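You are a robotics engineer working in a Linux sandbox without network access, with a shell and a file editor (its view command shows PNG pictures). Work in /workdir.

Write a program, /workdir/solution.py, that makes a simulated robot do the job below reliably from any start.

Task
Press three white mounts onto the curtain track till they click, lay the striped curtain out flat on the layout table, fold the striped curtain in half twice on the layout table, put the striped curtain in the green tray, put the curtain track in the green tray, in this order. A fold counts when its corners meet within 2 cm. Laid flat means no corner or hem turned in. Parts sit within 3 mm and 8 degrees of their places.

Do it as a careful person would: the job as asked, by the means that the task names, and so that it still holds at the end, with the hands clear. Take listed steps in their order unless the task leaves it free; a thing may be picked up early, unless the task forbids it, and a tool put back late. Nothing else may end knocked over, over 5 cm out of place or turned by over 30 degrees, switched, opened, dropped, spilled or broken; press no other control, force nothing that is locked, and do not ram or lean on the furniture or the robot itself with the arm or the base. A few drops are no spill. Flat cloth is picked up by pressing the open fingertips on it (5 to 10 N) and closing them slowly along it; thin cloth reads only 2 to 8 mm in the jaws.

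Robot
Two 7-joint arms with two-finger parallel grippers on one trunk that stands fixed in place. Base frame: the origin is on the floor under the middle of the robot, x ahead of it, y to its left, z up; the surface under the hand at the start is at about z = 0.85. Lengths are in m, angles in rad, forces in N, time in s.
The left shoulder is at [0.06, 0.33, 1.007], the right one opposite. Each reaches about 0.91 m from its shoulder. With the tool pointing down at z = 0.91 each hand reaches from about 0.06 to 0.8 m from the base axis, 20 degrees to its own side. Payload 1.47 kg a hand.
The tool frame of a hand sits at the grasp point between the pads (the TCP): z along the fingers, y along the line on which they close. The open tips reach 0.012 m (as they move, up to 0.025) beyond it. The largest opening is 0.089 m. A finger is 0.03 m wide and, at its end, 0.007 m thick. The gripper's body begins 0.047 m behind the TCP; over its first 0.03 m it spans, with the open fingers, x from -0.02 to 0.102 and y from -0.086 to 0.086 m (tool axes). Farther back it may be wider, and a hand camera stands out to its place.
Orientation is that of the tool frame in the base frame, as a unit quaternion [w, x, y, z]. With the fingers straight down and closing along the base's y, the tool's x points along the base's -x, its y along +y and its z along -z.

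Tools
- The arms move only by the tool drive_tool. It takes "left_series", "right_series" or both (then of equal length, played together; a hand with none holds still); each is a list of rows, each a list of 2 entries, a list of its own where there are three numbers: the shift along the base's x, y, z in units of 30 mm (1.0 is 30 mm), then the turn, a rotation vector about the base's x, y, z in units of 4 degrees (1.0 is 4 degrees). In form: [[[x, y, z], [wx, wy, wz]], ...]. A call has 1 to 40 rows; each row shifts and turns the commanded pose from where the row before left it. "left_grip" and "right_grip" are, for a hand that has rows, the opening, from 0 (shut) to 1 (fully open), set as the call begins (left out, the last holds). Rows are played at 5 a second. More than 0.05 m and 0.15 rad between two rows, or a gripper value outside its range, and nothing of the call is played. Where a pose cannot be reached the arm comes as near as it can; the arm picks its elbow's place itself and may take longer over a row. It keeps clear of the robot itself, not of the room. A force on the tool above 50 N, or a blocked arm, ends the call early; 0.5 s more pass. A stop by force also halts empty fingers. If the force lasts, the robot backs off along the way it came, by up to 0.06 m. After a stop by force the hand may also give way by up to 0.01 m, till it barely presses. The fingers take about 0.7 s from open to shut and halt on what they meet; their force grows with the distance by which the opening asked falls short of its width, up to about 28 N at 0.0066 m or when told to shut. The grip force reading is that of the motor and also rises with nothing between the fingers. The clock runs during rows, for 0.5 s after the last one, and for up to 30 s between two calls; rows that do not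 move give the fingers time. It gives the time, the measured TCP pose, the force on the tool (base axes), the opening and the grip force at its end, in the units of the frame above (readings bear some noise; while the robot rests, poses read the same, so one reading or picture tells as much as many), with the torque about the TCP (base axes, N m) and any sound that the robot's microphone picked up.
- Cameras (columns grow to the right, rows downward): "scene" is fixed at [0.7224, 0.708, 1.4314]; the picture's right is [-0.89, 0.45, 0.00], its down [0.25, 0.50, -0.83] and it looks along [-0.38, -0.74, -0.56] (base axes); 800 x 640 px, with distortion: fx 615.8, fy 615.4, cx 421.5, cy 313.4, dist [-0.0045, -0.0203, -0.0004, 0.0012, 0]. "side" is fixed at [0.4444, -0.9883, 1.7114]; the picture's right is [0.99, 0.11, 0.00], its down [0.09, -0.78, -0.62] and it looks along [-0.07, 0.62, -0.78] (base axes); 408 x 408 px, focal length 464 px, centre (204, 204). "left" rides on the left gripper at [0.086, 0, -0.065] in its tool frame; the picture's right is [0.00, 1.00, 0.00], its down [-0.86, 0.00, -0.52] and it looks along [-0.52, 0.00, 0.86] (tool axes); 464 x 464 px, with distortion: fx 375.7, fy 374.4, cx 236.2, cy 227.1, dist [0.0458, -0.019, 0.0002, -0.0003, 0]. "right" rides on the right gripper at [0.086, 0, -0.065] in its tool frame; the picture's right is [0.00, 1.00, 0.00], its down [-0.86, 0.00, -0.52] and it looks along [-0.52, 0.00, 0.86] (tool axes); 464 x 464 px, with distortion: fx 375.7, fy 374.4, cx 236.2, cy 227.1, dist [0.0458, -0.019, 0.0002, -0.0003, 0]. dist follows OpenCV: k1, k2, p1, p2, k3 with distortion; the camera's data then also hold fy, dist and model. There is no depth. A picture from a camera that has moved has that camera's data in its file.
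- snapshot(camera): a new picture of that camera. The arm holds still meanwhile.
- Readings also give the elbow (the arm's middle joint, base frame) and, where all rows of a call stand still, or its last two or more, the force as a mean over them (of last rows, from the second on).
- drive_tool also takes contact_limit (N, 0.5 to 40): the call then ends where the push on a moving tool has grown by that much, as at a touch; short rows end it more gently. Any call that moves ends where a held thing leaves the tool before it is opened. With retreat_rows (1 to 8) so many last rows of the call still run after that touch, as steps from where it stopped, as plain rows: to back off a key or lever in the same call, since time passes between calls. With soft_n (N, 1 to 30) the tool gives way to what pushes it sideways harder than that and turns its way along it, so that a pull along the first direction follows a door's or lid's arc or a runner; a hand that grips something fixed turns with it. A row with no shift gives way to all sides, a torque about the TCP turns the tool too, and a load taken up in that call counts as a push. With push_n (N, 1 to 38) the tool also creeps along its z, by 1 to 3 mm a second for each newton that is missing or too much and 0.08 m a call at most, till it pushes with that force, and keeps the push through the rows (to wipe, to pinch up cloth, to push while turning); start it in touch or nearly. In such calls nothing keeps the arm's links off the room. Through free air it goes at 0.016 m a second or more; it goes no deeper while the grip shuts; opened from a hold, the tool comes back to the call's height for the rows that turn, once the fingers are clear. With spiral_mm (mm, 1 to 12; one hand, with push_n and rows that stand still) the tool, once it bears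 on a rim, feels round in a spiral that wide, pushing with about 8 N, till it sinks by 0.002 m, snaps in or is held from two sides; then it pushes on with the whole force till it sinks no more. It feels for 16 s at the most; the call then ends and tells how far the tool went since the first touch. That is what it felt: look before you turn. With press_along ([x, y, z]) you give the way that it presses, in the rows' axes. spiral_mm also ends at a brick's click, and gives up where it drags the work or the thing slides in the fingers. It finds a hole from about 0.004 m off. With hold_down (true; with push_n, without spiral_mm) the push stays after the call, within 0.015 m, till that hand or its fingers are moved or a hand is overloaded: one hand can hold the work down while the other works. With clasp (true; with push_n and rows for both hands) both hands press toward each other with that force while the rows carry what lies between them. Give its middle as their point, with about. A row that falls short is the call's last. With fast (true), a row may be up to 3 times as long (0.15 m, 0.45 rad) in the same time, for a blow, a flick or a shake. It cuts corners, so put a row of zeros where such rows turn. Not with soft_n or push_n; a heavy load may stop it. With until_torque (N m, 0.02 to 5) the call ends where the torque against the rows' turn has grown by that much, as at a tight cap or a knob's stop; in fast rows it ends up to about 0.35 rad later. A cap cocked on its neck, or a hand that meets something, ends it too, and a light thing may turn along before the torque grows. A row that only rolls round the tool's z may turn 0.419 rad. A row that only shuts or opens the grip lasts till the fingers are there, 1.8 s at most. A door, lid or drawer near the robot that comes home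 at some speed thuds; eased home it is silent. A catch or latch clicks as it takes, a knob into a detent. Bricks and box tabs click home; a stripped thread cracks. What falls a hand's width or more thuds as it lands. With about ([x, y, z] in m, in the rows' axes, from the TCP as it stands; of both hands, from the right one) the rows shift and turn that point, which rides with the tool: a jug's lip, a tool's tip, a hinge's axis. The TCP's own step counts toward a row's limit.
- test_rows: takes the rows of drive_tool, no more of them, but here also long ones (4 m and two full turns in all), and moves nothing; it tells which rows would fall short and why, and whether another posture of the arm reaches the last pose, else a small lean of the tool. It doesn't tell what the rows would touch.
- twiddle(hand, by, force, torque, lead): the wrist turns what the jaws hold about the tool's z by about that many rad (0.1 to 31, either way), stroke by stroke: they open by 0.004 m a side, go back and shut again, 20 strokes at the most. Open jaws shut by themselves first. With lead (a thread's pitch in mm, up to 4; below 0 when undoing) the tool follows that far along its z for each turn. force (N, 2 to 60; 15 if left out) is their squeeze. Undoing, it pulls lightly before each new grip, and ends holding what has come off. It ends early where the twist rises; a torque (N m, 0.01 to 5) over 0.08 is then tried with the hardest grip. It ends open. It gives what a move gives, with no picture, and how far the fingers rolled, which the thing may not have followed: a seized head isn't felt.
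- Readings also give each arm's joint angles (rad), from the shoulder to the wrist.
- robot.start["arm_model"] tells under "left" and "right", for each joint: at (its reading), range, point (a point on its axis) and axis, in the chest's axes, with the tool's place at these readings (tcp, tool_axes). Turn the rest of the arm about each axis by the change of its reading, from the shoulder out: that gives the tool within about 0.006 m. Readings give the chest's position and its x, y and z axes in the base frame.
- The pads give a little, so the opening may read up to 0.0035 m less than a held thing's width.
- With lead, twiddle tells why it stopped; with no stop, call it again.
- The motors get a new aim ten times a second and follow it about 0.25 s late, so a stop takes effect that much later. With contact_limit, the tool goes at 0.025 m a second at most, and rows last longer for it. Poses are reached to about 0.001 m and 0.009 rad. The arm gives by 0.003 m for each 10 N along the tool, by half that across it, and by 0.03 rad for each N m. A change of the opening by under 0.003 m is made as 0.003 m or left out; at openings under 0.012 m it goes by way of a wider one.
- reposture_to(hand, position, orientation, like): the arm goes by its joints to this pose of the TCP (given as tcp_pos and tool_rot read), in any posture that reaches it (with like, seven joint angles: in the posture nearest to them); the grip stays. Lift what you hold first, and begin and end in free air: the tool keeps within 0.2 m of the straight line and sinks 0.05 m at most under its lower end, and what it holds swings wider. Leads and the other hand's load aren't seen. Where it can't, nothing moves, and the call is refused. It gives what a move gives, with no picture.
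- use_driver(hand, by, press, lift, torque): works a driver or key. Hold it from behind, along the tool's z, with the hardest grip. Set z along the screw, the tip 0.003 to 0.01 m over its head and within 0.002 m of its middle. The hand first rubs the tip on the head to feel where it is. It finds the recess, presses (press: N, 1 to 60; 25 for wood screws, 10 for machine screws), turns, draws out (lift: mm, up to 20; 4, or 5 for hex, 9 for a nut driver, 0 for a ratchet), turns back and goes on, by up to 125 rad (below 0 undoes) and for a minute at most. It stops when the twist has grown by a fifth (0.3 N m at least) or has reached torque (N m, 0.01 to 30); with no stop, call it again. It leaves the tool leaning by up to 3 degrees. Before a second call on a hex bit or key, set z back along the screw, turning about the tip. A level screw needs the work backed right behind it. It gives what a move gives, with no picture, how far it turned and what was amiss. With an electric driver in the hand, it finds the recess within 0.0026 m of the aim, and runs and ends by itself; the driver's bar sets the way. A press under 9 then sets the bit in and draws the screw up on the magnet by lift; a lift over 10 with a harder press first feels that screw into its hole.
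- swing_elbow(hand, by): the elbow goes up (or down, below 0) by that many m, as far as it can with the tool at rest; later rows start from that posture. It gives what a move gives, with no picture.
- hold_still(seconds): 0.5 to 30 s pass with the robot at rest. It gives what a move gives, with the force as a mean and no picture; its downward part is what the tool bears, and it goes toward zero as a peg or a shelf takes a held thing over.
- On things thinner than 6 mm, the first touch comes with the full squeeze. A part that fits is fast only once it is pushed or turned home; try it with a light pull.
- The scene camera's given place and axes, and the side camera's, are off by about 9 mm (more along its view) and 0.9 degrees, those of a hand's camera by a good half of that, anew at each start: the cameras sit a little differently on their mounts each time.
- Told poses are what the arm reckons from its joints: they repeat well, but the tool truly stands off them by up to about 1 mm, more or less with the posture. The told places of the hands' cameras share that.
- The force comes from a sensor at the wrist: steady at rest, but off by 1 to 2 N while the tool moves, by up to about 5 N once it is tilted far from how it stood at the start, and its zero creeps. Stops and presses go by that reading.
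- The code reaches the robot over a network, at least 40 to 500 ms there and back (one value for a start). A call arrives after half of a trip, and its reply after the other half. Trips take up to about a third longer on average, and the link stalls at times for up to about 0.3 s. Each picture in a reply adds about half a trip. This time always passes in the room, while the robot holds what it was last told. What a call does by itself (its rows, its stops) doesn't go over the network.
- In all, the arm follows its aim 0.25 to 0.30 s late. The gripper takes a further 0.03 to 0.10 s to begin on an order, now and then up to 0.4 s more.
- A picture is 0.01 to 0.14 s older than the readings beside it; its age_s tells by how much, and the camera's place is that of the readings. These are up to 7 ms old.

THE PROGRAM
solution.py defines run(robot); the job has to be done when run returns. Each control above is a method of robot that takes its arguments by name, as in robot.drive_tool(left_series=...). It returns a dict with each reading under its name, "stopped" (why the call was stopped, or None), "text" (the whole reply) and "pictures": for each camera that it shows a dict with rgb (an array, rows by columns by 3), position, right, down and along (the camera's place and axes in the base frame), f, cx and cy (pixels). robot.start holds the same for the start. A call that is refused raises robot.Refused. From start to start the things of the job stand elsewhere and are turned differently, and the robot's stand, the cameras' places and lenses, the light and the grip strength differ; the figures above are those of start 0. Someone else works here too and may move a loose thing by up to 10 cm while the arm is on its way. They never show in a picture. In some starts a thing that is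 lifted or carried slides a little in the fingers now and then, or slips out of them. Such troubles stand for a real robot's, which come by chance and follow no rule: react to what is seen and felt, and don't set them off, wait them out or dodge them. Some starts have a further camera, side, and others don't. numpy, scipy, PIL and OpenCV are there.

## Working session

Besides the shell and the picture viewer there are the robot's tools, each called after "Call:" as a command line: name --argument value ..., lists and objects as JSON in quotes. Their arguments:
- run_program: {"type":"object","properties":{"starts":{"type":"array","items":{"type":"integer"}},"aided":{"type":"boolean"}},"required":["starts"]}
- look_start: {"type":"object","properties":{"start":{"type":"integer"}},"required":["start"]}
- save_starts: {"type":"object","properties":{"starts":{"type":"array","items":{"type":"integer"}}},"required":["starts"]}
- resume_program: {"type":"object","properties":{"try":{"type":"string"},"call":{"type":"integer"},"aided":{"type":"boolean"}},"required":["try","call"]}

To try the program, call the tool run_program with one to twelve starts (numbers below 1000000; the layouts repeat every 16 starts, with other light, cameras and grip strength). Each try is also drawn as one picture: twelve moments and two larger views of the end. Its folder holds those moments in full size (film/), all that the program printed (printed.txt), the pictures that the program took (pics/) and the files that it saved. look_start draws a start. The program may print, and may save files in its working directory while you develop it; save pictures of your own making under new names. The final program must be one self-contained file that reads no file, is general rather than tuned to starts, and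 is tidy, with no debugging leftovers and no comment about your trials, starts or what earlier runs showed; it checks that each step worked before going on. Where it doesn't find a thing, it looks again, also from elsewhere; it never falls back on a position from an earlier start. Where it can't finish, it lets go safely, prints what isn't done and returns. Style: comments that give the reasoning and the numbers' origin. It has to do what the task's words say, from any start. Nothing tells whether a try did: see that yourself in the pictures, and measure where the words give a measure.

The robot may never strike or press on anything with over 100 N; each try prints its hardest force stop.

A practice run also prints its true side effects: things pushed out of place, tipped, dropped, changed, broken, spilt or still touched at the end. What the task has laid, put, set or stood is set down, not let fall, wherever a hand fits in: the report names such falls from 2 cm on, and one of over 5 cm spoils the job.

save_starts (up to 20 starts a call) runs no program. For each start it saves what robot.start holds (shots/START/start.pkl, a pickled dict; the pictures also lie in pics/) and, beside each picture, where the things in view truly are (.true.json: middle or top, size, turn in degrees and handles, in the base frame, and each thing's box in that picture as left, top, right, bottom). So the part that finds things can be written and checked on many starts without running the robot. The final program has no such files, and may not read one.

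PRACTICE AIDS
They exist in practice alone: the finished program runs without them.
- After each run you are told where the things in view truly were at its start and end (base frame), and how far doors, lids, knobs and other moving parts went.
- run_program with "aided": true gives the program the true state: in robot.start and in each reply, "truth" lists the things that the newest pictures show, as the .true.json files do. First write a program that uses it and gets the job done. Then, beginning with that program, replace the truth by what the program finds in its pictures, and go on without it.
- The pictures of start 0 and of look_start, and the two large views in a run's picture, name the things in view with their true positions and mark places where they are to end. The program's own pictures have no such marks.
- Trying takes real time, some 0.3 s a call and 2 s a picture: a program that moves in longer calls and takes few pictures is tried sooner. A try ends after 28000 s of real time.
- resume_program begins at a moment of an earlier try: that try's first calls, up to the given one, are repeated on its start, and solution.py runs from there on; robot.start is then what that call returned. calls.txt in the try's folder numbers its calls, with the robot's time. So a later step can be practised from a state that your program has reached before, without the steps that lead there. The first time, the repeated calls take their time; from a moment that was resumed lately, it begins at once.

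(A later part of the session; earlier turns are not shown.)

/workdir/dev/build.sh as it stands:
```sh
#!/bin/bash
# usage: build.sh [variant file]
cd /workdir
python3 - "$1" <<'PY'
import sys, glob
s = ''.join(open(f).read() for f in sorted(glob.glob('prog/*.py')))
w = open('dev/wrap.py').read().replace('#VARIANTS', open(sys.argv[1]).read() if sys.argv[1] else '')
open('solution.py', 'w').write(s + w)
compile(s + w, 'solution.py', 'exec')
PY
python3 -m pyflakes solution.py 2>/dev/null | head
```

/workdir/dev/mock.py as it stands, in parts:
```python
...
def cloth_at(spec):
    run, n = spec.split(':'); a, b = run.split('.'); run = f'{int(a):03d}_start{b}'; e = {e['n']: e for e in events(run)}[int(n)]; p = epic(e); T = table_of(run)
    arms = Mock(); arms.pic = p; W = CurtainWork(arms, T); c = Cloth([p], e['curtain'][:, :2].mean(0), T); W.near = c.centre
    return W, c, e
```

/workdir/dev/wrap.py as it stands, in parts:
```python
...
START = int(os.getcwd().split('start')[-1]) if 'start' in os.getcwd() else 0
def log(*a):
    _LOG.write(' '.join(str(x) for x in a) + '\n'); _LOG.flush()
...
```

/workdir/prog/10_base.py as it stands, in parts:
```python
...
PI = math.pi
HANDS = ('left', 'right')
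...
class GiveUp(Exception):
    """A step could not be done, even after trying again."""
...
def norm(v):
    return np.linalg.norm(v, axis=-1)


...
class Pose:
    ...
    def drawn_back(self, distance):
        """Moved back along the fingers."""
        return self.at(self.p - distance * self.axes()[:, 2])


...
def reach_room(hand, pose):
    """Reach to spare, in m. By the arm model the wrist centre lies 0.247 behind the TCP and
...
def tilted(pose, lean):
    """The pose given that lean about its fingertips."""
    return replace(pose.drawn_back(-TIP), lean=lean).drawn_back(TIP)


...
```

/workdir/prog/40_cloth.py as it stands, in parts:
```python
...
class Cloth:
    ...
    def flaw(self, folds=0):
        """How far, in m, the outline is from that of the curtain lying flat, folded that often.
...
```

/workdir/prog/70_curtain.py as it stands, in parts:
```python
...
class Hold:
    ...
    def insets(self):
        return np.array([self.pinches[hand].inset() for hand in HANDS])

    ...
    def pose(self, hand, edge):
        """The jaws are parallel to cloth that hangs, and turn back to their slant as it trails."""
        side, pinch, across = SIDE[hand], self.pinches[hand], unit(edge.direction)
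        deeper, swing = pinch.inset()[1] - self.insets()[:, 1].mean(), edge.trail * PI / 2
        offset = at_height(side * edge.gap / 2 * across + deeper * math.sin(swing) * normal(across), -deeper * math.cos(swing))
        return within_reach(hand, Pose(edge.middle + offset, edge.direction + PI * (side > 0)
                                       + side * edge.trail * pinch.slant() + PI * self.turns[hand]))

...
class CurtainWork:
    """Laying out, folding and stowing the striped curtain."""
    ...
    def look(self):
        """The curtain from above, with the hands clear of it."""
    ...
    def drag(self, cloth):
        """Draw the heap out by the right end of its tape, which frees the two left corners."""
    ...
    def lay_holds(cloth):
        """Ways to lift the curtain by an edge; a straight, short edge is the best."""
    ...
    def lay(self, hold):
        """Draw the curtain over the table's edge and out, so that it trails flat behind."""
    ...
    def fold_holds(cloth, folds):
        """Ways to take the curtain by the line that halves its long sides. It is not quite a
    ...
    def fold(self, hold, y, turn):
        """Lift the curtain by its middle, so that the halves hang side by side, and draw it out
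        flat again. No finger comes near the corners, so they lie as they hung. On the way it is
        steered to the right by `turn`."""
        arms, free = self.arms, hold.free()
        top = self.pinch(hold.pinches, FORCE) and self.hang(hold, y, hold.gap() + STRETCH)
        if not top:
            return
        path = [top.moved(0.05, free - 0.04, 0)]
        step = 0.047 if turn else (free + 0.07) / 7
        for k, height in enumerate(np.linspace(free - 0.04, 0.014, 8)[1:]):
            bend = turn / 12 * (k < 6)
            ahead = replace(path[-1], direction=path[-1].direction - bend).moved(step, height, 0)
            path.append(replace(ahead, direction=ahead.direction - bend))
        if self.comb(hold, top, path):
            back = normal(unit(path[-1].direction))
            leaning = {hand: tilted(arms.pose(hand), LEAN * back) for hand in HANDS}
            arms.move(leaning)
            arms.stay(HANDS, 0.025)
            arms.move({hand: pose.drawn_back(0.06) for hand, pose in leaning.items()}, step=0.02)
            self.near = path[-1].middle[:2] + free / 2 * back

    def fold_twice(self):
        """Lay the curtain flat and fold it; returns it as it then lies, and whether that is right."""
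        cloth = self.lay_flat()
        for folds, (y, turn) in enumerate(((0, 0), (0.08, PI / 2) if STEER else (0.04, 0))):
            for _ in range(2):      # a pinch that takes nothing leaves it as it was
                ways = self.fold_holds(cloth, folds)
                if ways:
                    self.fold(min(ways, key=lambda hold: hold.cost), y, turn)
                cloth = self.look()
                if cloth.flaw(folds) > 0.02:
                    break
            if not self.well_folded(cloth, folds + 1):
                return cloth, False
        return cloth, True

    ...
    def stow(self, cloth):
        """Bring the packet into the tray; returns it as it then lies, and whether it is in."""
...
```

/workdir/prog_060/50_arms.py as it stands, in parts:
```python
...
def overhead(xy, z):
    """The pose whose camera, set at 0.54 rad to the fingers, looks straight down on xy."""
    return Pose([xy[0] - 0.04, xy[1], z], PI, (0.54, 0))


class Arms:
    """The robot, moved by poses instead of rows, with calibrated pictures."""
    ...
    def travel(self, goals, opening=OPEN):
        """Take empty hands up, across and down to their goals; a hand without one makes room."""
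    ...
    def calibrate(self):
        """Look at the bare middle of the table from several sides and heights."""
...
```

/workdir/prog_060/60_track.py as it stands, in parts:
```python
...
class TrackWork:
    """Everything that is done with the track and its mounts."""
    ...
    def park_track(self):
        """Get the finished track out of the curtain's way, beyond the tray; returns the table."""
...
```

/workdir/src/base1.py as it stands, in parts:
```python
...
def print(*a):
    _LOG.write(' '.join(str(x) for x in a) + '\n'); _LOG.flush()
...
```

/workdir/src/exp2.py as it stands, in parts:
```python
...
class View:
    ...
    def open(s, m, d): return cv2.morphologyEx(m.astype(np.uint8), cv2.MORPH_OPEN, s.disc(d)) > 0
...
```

```bash
cd /workdir; cat prog/30_parts.py | sed -n 1,120p; cat dev/off.py; cat dev/t21.py
```

```text
# ---------------------------------------------------------------------------------- finding parts

def ring(centre, radius, count=16):
    angles = np.arange(count) * 2 * PI / count
    return centre + radius * np.stack([np.cos(angles), np.sin(angles)], -1)


def dark_dots(plan, least):
    """Centres of the small dark spots on a grey or white ground, the darkest first."""
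    dots = plan.blurred(plan.light, 0.005) - plan.blurred(plan.light, 0.0015)
    dots[plan.blurred(plan.grey, 0.005) < 0.65] = 0
    tops = np.argwhere((dots > least) & (dots == cv2.dilate(dots, np.ones((7, 7))))
                       & (plan.distance(~plan.seen) > 0.004))
    found = []
    for row, col in sorted(tops, key=lambda top: -dots[tuple(top)]):
        if row > 0 and col > 0:
            found.append(plan.place(peak(dots[row - 1:row + 2, col - 1:col + 2])[0]
                                    + (row - 1, col - 1)))
    return found


def find_mounts(pictures, near, span, floor=TABLE):
    """Mounts that stand upright on `floor`: an evenly white disc with a dark dot in its middle.

    The dashes on the curtains' tape are oblong and paler (0.5 under their ground at most, the
    dots 0.6 and more), and the paint spots on the table have no dot. A quarter of the disc may
    be hidden, as under the edge of the curtain.
    """
    plan = Plan(pictures, floor + MOUNT_HEIGHT, 0.001, near, span)
    found = []
    for dot in dark_dots(plan, 0.1):
        face = np.median(plan.sample(plan.light, ring(dot, 0.006)))
        depth = face - plan.sample(plan.light, dot)
        rim = ring(dot, 0.01)
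        even = (plan.sample(plan.grey, rim) > 0.6) & (abs(plan.sample(plan.light, rim) - face) < 0.15)
        oblong = np.ptp(plan.sample(plan.light, ring(dot, 0.003))) > 0.35 * depth
        if depth > 0.5 and not oblong and even.mean() > 0.65:
            found.append(dot)
    return found


def has_mount(pictures, stud):
    """Whether a mount sits on this stud: its dot is 0.65 and more darker than all that is round
    it, a bare stud 0.5 at most. Of several views the steepest counts."""
    plan = Plan(pictures, TRACK_TOP + MOUNT_HEIGHT, 0.001, stud, 0.02)
    dots = plan.blurred(plan.light, 0.004) - plan.blurred(plan.light, 0.001)
    dot = plan.place(peak(dots * (norm(plan.xy - stud) < 0.005))[0])
    depth = np.percentile(plan.sample(plan.light, ring(dot, 0.006)), 20) - plan.sample(plan.light, dot)
    return depth > 0.55 and plan.sample(plan.grey, ring(dot, 0.01)).mean() > 0.75


@dataclass
class Track:
    centre: np.ndarray
    angle: float

    def along(self, distance):
        return self.centre + np.multiply.outer(distance, unit(self.angle))

    def stud(self, number):
        """Studs are numbered -1, 0 and 1."""
        return self.along(number * STUD_PITCH)

    def distance(self, xy):
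        """How far points are from the track's middle line."""
        along = np.clip((xy - self.centre) @ unit(self.angle), -TRACK_LENGTH / 2, TRACK_LENGTH / 2)
        return norm(xy - self.along(along))

    def outline(self):
        return self.along(np.linspace(-0.5, 0.5, 27) * TRACK_LENGTH)


def find_track(pictures, near, span):
    """The track: a grey bar with bare wood along both sides, which the curtains' tape lacks."""
    plan = Plan(pictures, TRACK_TOP, 0.003, near, span)
    offsets = (np.stack(np.indices((105, 105)), -1) - 52) * plan.cell
    best = (0, None)
    for angle in np.arange(0, PI, PI / 60):
        inside = abs(offsets @ unit(angle)) < 0.47 * TRACK_LENGTH
        across = offsets @ normal(unit(angle))
        mean = lambda image, kernel: cv2.filter2D(image.astype(np.float32), -1, kernel / kernel.sum(),
                                                  borderType=cv2.BORDER_CONSTANT)
        sides = [mean(plan.wood, inside & (abs(across - v) < 0.003)) for v in (-0.02, 0.02)]
        index, score = peak(mean(plan.grey, inside & (abs(across) < 0.005))
                            + 0.4 * np.minimum(*sides))
        if score > best[0]:
            best = score, Track(plan.place(index), angle)
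    return refine_track(pictures, best[1], 0.05) if best[0] > 0.8 else None


def refine_track(pictures, guess, slack):
    """Fit the track's long edges and the inner edges of its black end caps, starting from a
    guess that may be `slack` off lengthwise. None if it is not there; one end in view is enough."""
    track = fit_track_edges(pictures, guess, 0.45 * TRACK_LENGTH)
    if track is None:
        return None
    plan = Plan(pictures, TRACK_TOP, 0.0005, track.centre, (0.18 + slack, 0.005), track.angle)
    seen = plan.seen.all(1)
    light = np.where(seen, plan.light.mean(1), np.nan)
    spots = plan.middle[0] + np.arange(-slack, slack, plan.cell) / plan.cell
    read = lambda u: np.interp(spots + u / plan.cell, np.arange(len(light)), light)
    cap = TRACK_LENGTH / 2 - 0.006          # the caps are 6 mm long
    step = sum(np.nan_to_num(read(end * (cap - 0.002)) - read(end * (cap + 0.002)))
               * np.nan_to_num(read(end * (cap + 0.003)) < -0.35) for end in (-1, 1))
    index, contrast = peak(step)
    return Track(track.along(index[0] * plan.cell - slack), track.angle) if contrast > 0.3 else None


def fit_track_edges(pictures, guess, half_length):
    """Shift and turn a stretch of track across its length so that its top face fits."""
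    plan = Plan(pictures, TRACK_TOP, 0.0005, guess.centre, (half_length, 0.03), guess.angle)
    grey, light = plan.blurred(plan.grey, 0.0005), plan.blurred(plan.light, 0.0005)
    cells = lambda v: int(round(v / plan.cell))
    read = lambda image, v: np.roll(image, -cells(v), 1)
    edge, fit = TRACK_WIDTH / 2, 0
    for side in (-1, 1):
        inner, outer = side * (edge - 0.001), side * (edge + 0.001)
        # The side face that shows in slanted views may be grey too, but it is darker.
        fit = fit + (read(grey, inner) - read(grey, outer) + 0.5 * read(grey, side * 0.005)
                     + 0.5 * np.minimum(abs(read(light, inner) - read(light, outer)), 0.6)) \
# offline helpers: load saved pictures as Picture objects
import sys, glob, os, json, re, pickle, time, ast
sys.path.insert(0, '/workdir')
for _f in sorted(glob.glob('/workdir/prog/*.py')): exec(compile(open(_f).read(), _f, 'exec'))
def log(*a):
    if os.environ.get('V'): print(*a)
from tools import load, tag, highs
from mont import mont
def tool_of(d):
    r, dn, al = (np.array(d[k], float) for k in ('right', 'down', 'along'))
    x = -0.857 * dn - 0.515 * al; z = -0.515 * dn + 0.857 * al
    p = d['position'] - 0.086 * x + 0.065 * z
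    n = math.hypot(z[0], z[1]); lean = z[:2] / max(n, 1e-9) * math.atan2(n, -z[2])
    F = Pose(p, 0, lean).axes().T @ np.array([x, r, z]).T
    return Pose(p, -math.atan2(F[1, 0], F[0, 0]), lean)
def hand_of(f): return 'right' if 'right' in os.path.basename(f) else 'left'
def handpics(run): return [f for f in sorted(glob.glob(f'/workdir/runs/{run}/pics/*.png')) if re.search('left|right', os.path.basename(f))]
_cal = {}
def cal(run):
    p = f'/workdir/runs/{run}/cal.pkl'
    if not os.path.exists(p):
        shots = [(hand_of(f), Picture(load(f), tool_of(load(f)), OPEN)) for f in (handpics(run)[:8] if run < '007' else handpics(run)[2:10])]
        pickle.dump(camera_errors(shots), open(p, 'wb'))
    return pickle.load(open(p, 'rb'))
def pic(f, opening=OPEN):
    run = f.split('/')[-3]; d = load(f); P = Picture(d, tool_of(d), opening, cal(run)[hand_of(f)]); P.rgb = d['rgb']; P.name = run[2:].replace('_start', '.') + ' ' + os.path.basename(f)[:5]
    return P
def plan_rgb(plan, pics, z):
    out = np.zeros(plan.seen.shape + (3,), np.uint8); best = np.full(plan.seen.shape, np.inf)
    for p in pics:
        uv = p.pixel(at_height(plan.xy, z)).astype(np.float32); off = norm(plan.xy - p.position[:2])
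        use = (cv2.remap(p.clear(), uv[..., 0], uv[..., 1], cv2.INTER_NEAREST) > 0) & (off < best); best[use] = off[use]
        out[use] = cv2.remap(p.rgb[..., ::-1].copy(), uv[..., 0], uv[..., 1], cv2.INTER_CUBIC)[use]
    return out
def px(plan, xy): return tuple(int(v) for v in np.round(plan.index(xy)[::-1]))
def flip(im): return np.ascontiguousarray(im[::-1, ::-1])
def truth(n):
    T = {}
    for f in glob.glob(f'/workdir/shots/{n % 16}/pics/*.true.json'):
        d = json.load(open(f)); d = d if isinstance(d, list) else d.get('things', d)
        for t in d: T[(t['name'], str(t.get('centre', t.get('top'))))] = t
    return list(T.values())

def events(run):
    """snapshots of a dev run: dicts with n, file, opening, truth, before (trace lines before), after"""
    files = [f for f in handpics(run) if not os.path.basename(f).startswith('000')]; out = []; w = {'l': OPEN, 'r': OPEN}; stage = []; cur = None
    for l in open(f'/workdir/runs/{run}/log.txt'):
        m = re.match(r'\[(\d+) (\w+)', l)
        if m:
            cur = None
            for h in ('left', 'right'):
                g = re.search(h + r"_grip': ([\d.]+)", l)
                if g: w[h[0]] = float(g.group(1)) * OPEN
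            for h, v in re.findall(r'\| ([lr]) \[[^\]]*\] F\[[^\]]*\] w([\d.]+)', l): w[h] = float(v)
            if m.group(2) == 'snaps' and 'scene' not in l:
                f = files[len(out)]; cur = dict(n=int(m.group(1)), file=f, opening=w[hand_of(f)[0]], after=[], stage=stage[-1] if stage else '', run=run, mounts=[], track=None, curtain=None); out.append(cur)
        elif l.startswith('   J'): pass
        elif l.startswith('   T curtain'):
            if cur: cur['curtain'] = np.array(ast.literal_eval(l[l.index('[['):l.index(']]') + 2]))
        elif l.startswith('   T'):
            for name, c, y, t in re.findall(r'(track|mount) (\[[^\]]*\]) y(\S+) t(\d+)', l) if cur else []:
                v = (np.array(ast.literal_eval(c)), math.radians(float(y)), int(t))
                if name == 'track': cur['track'] = v
                else: cur['mounts'].append(v)
        else:
            if l.startswith('>') and not l.startswith('> find'): stage.append(l.split()[1])
            if cur: cur['after'].append(l.strip())
    return out
def epic(e):
    p = pic(e['file'], e['opening']); p.name = e['run'][1:].replace('_start', '.') + ' %d' % e['n']; return p
def runs(*prefixes): return [os.path.basename(r) for p in prefixes for r in sorted(glob.glob(f'/workdir/runs/{p}_start*'), key=lambda r: int(r.split('start')[-1]))]
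def nums(l): return np.array([float(x) for x in re.findall(r'-?\d+\.\d*(?:e-?\d+)?', l)])
from off import *
def table_of(run):
    p = f'/workdir/runs/{run}/table.pkl'
    if not os.path.exists(p):
        ev = events(run); k = [i for i, e in enumerate(ev) if any(a.startswith('< cloth') for a in e['after'])][0]
        sv = [i for i, e in enumerate(ev[:k]) if any(a.startswith('< scene') for a in e['after'])][-1]
        T = Table([epic(e) for e in ev[sv - 2:sv + 1]]); d = dict(T.__dict__); d['plan'] = dict(T.plan.__dict__); pickle.dump(d, open(p, 'wb'))
    d = pickle.load(open(p, 'rb')); T = Table.__new__(Table); T.__dict__.update(d); T.plan = Plan.__new__(Plan); T.plan.__dict__.update(d['plan']); return T
def show(c, p, e, half=0.25, W=460):
    im = plan_rgb(c.plan, [p], TABLE + 0.002); im[c.tape] = im[c.tape] // 2 + np.array([0, 100, 0], np.uint8)
    for q in c.outline[c.sure][::2]: cv2.circle(im, px(c.plan, q), 0, (0, 0, 0))
    for k in c.corners(): cv2.circle(im, px(c.plan, k.xy), 8, (0, 255, 255), 2)
    i, j = np.round(c.plan.index((c.outline.min(0) + c.outline.max(0)) / 2)).astype(int); n = int(half * 1000)
    im = cv2.copyMakeBorder(im, n, n, n, n, cv2.BORDER_CONSTANT)[i:i + 2 * n, j:j + 2 * n]
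    return tag(cv2.resize(flip(im), (W, W)), p.name)
if __name__ == '__main__':
    ims = []
    for spec in sys.argv[1:]:
        run, ns = spec.split(':'); a, b = run.split('.'); run = f'{int(a):03d}_start{b}'; ev = {e['n']: e for e in events(run)}
        for n in ns.split(','):
            e = ev[int(n)]; p = epic(e); c = Cloth([p], e['curtain'][:, :2].mean(0), table_of(run)); ims.append(show(c, p, e))
    mont(ims, '/workdir/view/m.png', 3)
```

```bash
cd /workdir; cat > dev/t38.py <<'E'
from mock import *
W, c, e = cloth_at('60.7:182'); W.arms.call = lambda *a, **k: None
print(e['curtain'][:, :2].tolist(), W.table.edge)
ways = W.fold_holds(c, 0); print([(h.cost, h.turns, h.insets().round(3).tolist()) for h in ways]); W.fold(min(ways, key=lambda h: h.cost), 0, 0)
class C:
    def __init__(s, b): s.b = np.array(b)
    def quadrangle(s): return s.b, 0
e0 = W.table.edge
ways = W.fold_holds(C([[e0+0.07, -0.163], [e0+0.275, -0.163], [e0+0.275, 0.163], [e0+0.07, 0.163]]), 1); print([(h.cost, h.turns, h.insets().round(3).tolist()) for h in ways]); W.fold(min(ways, key=lambda h: h.cost), 0.08, PI/2)
print(W.near)
E
cd dev; python3 t38.py
```

```text
[[0.707, 0.154], [0.312, 0.152], [0.301, -0.175], [0.714, -0.173]] 0.252
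[(0.001255354369540651, {'left': 0, 'right': -2}, [[0.018, -0.0], [0.018, -0.0]])]
 l [510, 135, 965] yaw 4.71 room 1.17 0.187 r [508, -158, 965] yaw -4.72 room 1.20 0.196 0.05
 l [510, 135, 945] yaw 4.71 room 1.17 0.195 r [508, -158, 945] yaw -4.72 room 1.20 0.205 
 l [510, 135, 879] yaw 4.71 room 1.17 0.218 r [508, -158, 879] yaw -4.72 room 1.20 0.228 
 l [510, 135, 879] yaw 4.71 room 1.17 0.218 r [508, -158, 879] yaw -4.72 room 1.20 0.228 0.038
 l [510, 135, 879] yaw 4.71 room 1.17 0.218 r [508, -158, 879] yaw -4.72 room 1.20 0.228 0.025
 l [510, 135, 879] yaw 4.71 room 1.17 0.218 r [508, -158, 879] yaw -4.72 room 1.20 0.228 0.013
 l [510, 135, 879] yaw 4.71 room 1.17 0.218 r [508, -158, 879] yaw -4.72 room 1.20 0.228 0.0
 l [510, 135, 887] yaw 4.71 room 1.17 0.216 r [508, -158, 887] yaw -4.72 room 1.20 0.225 
 l [510, 135, 1089] yaw 4.71 room 1.17 0.120 r [508, -158, 1089] yaw -4.72 room 1.20 0.128 
 l [212, 147, 1089] yaw 4.71 room 0.69 0.282 r [212, -147, 1089] yaw -4.71 room 0.69 0.282 
 l [212, 147, 1089] yaw 4.71 room 0.69 0.282 r [212, -147, 1089] yaw -4.71 room 0.69 0.282 
 l [212, 147, 1019] yaw 4.71 room 0.69 0.344 r [212, -147, 1019] yaw -4.71 room 0.69 0.344 
 l [262, 147, 1019] yaw 4.71 room 0.83 0.324 r [262, -147, 1019] yaw -4.71 room 0.83 0.324 
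 l [298, 147, 1000] yaw 4.71 room 0.92 0.320 r [298, -147, 1000] yaw -4.71 room 0.92 0.320 
 l [335, 147, 982] yaw 4.71 room 0.98 0.312 r [335, -147, 982] yaw -4.71 room 0.98 0.312 
 l [371, 147, 963] yaw 4.71 room 1.04 0.299 r [371, -147, 963] yaw -4.71 room 1.04 0.299 
 l [407, 147, 945] yaw 4.71 room 1.08 0.283 r [407, -147, 945] yaw -4.71 room 1.08 0.283 
 l [443, 147, 926] yaw 4.71 room 1.12 0.263 r [443, -147, 926] yaw -4.71 room 1.12 0.263 
 l [480, 147, 908] yaw 4.71 room 1.16 0.240 r [480, -147, 908] yaw -4.71 room 1.16 0.240 
 l [516, 147, 889] yaw 4.71 room 1.19 0.214 r [516, -147, 889] yaw -4.71 room 1.19 0.214 
 l [528, 147, 886] yaw 4.71 room 1.20 0.087 lean r [528, -147, 886] yaw -4.71 room 1.20 0.087 lean 
 l [557, 147, 939] yaw 4.71 room 1.22 0.046 lean r [557, -147, 939] yaw -4.71 room 1.22 0.046 lean 
[(0.3141592653589793, {'left': 0, 'right': -1}, [[0.015, -0.0], [0.015, 0.0]])]
 l [557, 147, 965] yaw 4.71 room 1.22 0.038 lean r [557, -147, 965] yaw -4.71 room 1.22 0.038 lean 
 l [512, 0, 965] yaw 3.14 room 2.51 0.124 r [337, 0, 965] yaw -3.14 room 2.27 0.239 0.04
 l [512, 0, 945] yaw 3.14 room 2.51 0.131 r [337, 0, 945] yaw -3.14 room 2.27 0.249 
 l [512, 0, 879] yaw 3.14 room 2.51 0.151 r [337, 0, 879] yaw -3.14 room 2.27 0.275 
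 l [512, 0, 879] yaw 3.14 room 2.51 0.151 r [337, 0, 879] yaw -3.14 room 2.27 0.275 0.03
 l [512, 0, 879] yaw 3.14 room 2.51 0.151 r [337, 0, 879] yaw -3.14 room 2.27 0.275 0.02
 l [512, 0, 879] yaw 3.14 room 2.51 0.151 r [337, 0, 879] yaw -3.14 room 2.27 0.275 0.01
 l [512, 0, 879] yaw 3.14 room 2.51 0.151 r [337, 0, 879] yaw -3.14 room 2.27 0.275 0.0
 l [512, 0, 887] yaw 3.14 room 2.51 0.149 r [337, 0, 887] yaw -3.14 room 2.27 0.272 
 l [512, 0, 1048] yaw 3.14 room 2.51 0.086 r [337, 0, 1048] yaw -3.14 room 2.27 0.192 
 l [212, 167, 1048] yaw 4.71 room 0.75 0.326 r [212, -7, 1048] yaw -1.57 room 2.70 0.247 
 l [212, 167, 1048] yaw 4.71 room 0.75 0.326 r [212, -7, 1048] yaw -1.57 room 2.70 0.247 
 l [212, 167, 978] yaw 4.71 room 0.75 0.386 r [212, -7, 978] yaw -1.57 room 2.70 0.294 
 l [262, 167, 978] yaw 4.71 room 0.89 0.364 r [262, -7, 978] yaw -1.57 room 2.58 0.274 
 l [331, 158, 965] yaw 4.45 room 1.27 0.329 r [286, -11, 965] yaw -1.83 room 2.79 0.273 
 l [396, 132, 953] yaw 4.19 room 1.56 0.281 r [308, -20, 953] yaw -2.09 room 2.99 0.274 
 l [451, 89, 940] yaw 3.93 room 1.80 0.226 r [327, -35, 940] yaw -2.36 room 3.09 0.280 
 l [494, 34, 927] yaw 3.67 room 2.02 0.170 r [342, -54, 927] yaw -2.62 room 2.89 0.289 
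 l [520, -31, 914] yaw 3.40 room 2.22 0.117 r [351, -76, 914] yaw -2.88 room 2.69 0.302 
 l [530, -100, 902] yaw 3.14 room 2.40 0.071 r [355, -100, 902] yaw -3.14 room 2.48 0.319 
 l [530, -147, 889] yaw 3.14 room 2.35 0.042 r [355, -147, 889] yaw -3.14 room 2.59 0.349 
 l [530, -159, 886] yaw 3.14 room 2.34 -0.059 lean r [355, -159, 886] yaw -3.14 room 2.62 0.409 lean 
 l [530, -188, 939] yaw 3.14 room 2.31 -0.093 lean r [355, -188, 939] yaw -3.14 room 2.69 0.388 lean 
[ 0.44204049 -0.07554049]
```

```bash
cd /workdir; python3 - <<'E'
import re
p='prog/70_curtain.py'; s=open(p).read()
s=s.replace("(0.08, PI / 2) if STEER","(0.17, PI / 2) if STEER")
s=s.replace("""            leaning = {hand: tilted(arms.pose(hand), LEAN * back) for hand in HANDS}
""","""            leaning = {hand: tilted(arms.pose(hand), LEAN * back) for hand in HANDS}
            leaning = {hand: pose if reach_room(hand, pose.drawn_back(0.04)) > 0.005 else tilted(pose, 0.5 * LEAN * back) for hand, pose in leaning.items()}
""").replace("pose.drawn_back(0.06) for hand, pose in leaning","pose.drawn_back(0.04) for hand, pose in leaning")
open(p,'w').write(s)
E
sed -i 's/0.08, PI\/2)/0.17, PI\/2)/' dev/t38.py; cd dev; python3 t38.py | tail -14
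cat > var17.py <<'E'
# crease-lift folds, tow; real track stage first
class Late(Exception): pass
def close(self, cloth, z):
    self.arms.travel({'left': overhead((cloth.centre[0] - 0.03, cloth.centre[1]), z)}); self.arms.look('left')
def gaps(name):
    t = [t for t in PROXY.truth or [] if t['name'] == 'striped curtain']
    if t:
        c = np.array(t[0]['own_corners']); g = [int(1000 * norm(c[i] - c[j])) for i in range(4) for j in range(i) if norm(c[i] - c[j]) < 0.12]
        print(f'{name} {g}', end='; '); return g
def well_folded(self, cloth, folds):
    log('> checked', folds); close(self, cloth, 1.15 if folds == 1 else 1.07)
    log('FOLD', folds, gaps(f'F{folds}'))
    return cloth.flaw(folds) < 0.05
CurtainWork.well_folded = well_folded
_call = Arms.call
def call(self, *a, **k):
    if PROXY.clock > LIMIT: raise Late()
    return _call(self, *a, **k)
Arms.call = call
LIMIT = 400
def lay_flat(self):
    lays = 0
    for attempt in range(5):
        cloth = self.look()
        if lays: print('flaw %.3f' % cloth.flaw(), end='; ')
        if cloth.flaw() < (0.016 if lays < 2 else 0.025) and any(self.fold_holds(cloth, 0)): return cloth
        ways = list(self.lay_holds(cloth))
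        if not self.handled: self.drag(cloth)
        elif ways and lays < 3: self.lay(min(ways, key=lambda hold: hold.cost)); lays += 1
        else: break
    raise GiveUp('not flat')
CurtainWork.lay_flat = lay_flat
VAR = {}
for k, n in enumerate([3, 7, 13, 14, 16, 17, 18, 20, 22, 24, 25, 26]):
    VAR[n] = (((0.04, 0.056, 0.07)[k % 3], (0.03, 0.04, 0.05)[(k + k // 3) % 3]), 7, (0, 0.003)[k // 6], (0.5, 0)[k % 2], k % 4 != 3, (0.018, 0.028)[k // 2 % 2])
def run(robot):
    global OPENING, FORCE, STRETCH, LEAN, STEER, TOW, LIMIT
    OPENING, FORCE, STRETCH, LEAN, STEER, TOW = VAR[START]; print(VAR[START], end=' ')
    arms = Arms(robot); arms.calibrate(); work = TrackWork(arms)
    try:
        curtain = CurtainWork(arms, work.park_track()); print('parked at %d;' % PROXY.clock, end=' '); LIMIT = PROXY.clock + 330
        d = dict(curtain.table.__dict__); d['plan'] = dict(d['plan'].__dict__)
        import pickle; pickle.dump((arms.errors, d), open('state.pkl', 'wb'))
        cloth, ok = curtain.fold_twice(); print('t%d' % PROXY.clock, end='; ')
        if ok:
            cloth, ok = curtain.stow(cloth); gaps('tray'); print(ok, 't%d' % PROXY.clock)
    except GiveUp as t: print('Not done', t)
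    except Late: return print('late')
E
cd ..; dev/build.sh dev/var17.py; python3 -c "
VAR = {}
for k, n in enumerate([3, 7, 13, 14, 16, 17, 18, 20, 22, 24, 25, 26]):
    print(n, (((0.04, 0.056, 0.07)[k % 3], (0.03, 0.04, 0.05)[(k + k // 3) % 3]), 7, (0, 0.003)[k // 6], (0.5, 0)[k % 2], k % 4 != 3, (0.018, 0.028)[k // 2 % 2]))"
```

```text
 l [212, 258, 1048] yaw 4.71 room 1.13 0.347 r [212, 83, 1048] yaw -1.57 room 2.79 0.185 
 l [212, 258, 1048] yaw 4.71 room 1.13 0.347 r [212, 83, 1048] yaw -1.57 room 2.79 0.185 
 l [212, 258, 978] yaw 4.71 room 1.13 0.412 r [212, 83, 978] yaw -1.57 room 2.79 0.225 
 l [262, 258, 978] yaw 4.71 room 1.23 0.391 r [262, 83, 978] yaw -1.57 room 2.69 0.208 
 l [331, 248, 965] yaw 4.45 room 1.54 0.357 r [286, 79, 965] yaw -1.83 room 2.90 0.207 
 l [396, 222, 953] yaw 4.19 room 1.78 0.312 r [308, 70, 953] yaw -2.09 room 3.11 0.210 
 l [451, 179, 940] yaw 3.93 room 1.99 0.261 r [327, 55, 940] yaw -2.36 room 2.96 0.217 
 l [494, 124, 927] yaw 3.67 room 2.17 0.212 r [342, 36, 927] yaw -2.62 room 2.75 0.228 
 l [520, 59, 914] yaw 3.40 room 2.35 0.166 r [351, 14, 914] yaw -2.88 room 2.54 0.244 
 l [530, -10, 902] yaw 3.14 room 2.51 0.126 r [355, -10, 902] yaw -3.14 room 2.31 0.263 
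 l [530, -57, 889] yaw 3.14 room 2.45 0.101 r [355, -57, 889] yaw -3.14 room 2.39 0.299 
 l [530, -63, 888] yaw 3.14 room 2.44 0.055 lean r [355, -69, 886] yaw -3.14 room 2.42 0.384 lean 
 l [530, -73, 927] yaw 3.14 room 2.43 0.039 lean r [355, -88, 921] yaw -3.14 room 2.45 0.379 lean 
[0.44204049 0.01445951]
3 ((0.04, 0.03), 7, 0, 0.5, True, 0.018)
7 ((0.056, 0.04), 7, 0, 0, True, 0.018)
13 ((0.07, 0.05), 7, 0, 0.5, True, 0.028)
14 ((0.04, 0.04), 7, 0, 0, False, 0.028)
16 ((0.056, 0.05), 7, 0, 0.5, True, 0.018)
17 ((0.07, 0.03), 7, 0, 0, True, 0.018)
18 ((0.04, 0.05), 7, 0.003, 0.5, True, 0.028)
20 ((0.056, 0.03), 7, 0.003, 0, False, 0.028)
22 ((0.07, 0.04), 7, 0.003, 0.5, True, 0.018)
24 ((0.04, 0.03), 7, 0.003, 0, True, 0.018)
25 ((0.056, 0.04), 7, 0.003, 0.5, True, 0.028)
26 ((0.07, 0.05), 7, 0.003, 0, False, 0.028)
```

```bash
cd /workdir; sed -i 's/(0.17, PI \/ 2) if STEER/(STEER, PI \/ 2) if STEER/' prog/70_curtain.py; sed -i 's/k % 4 != 3, (0.018/(0.16, 0.1, 0.13, 0)[k % 4], (0.018/' dev/var17.py; dev/build.sh dev/var17.py
```

```text
(no output)
```

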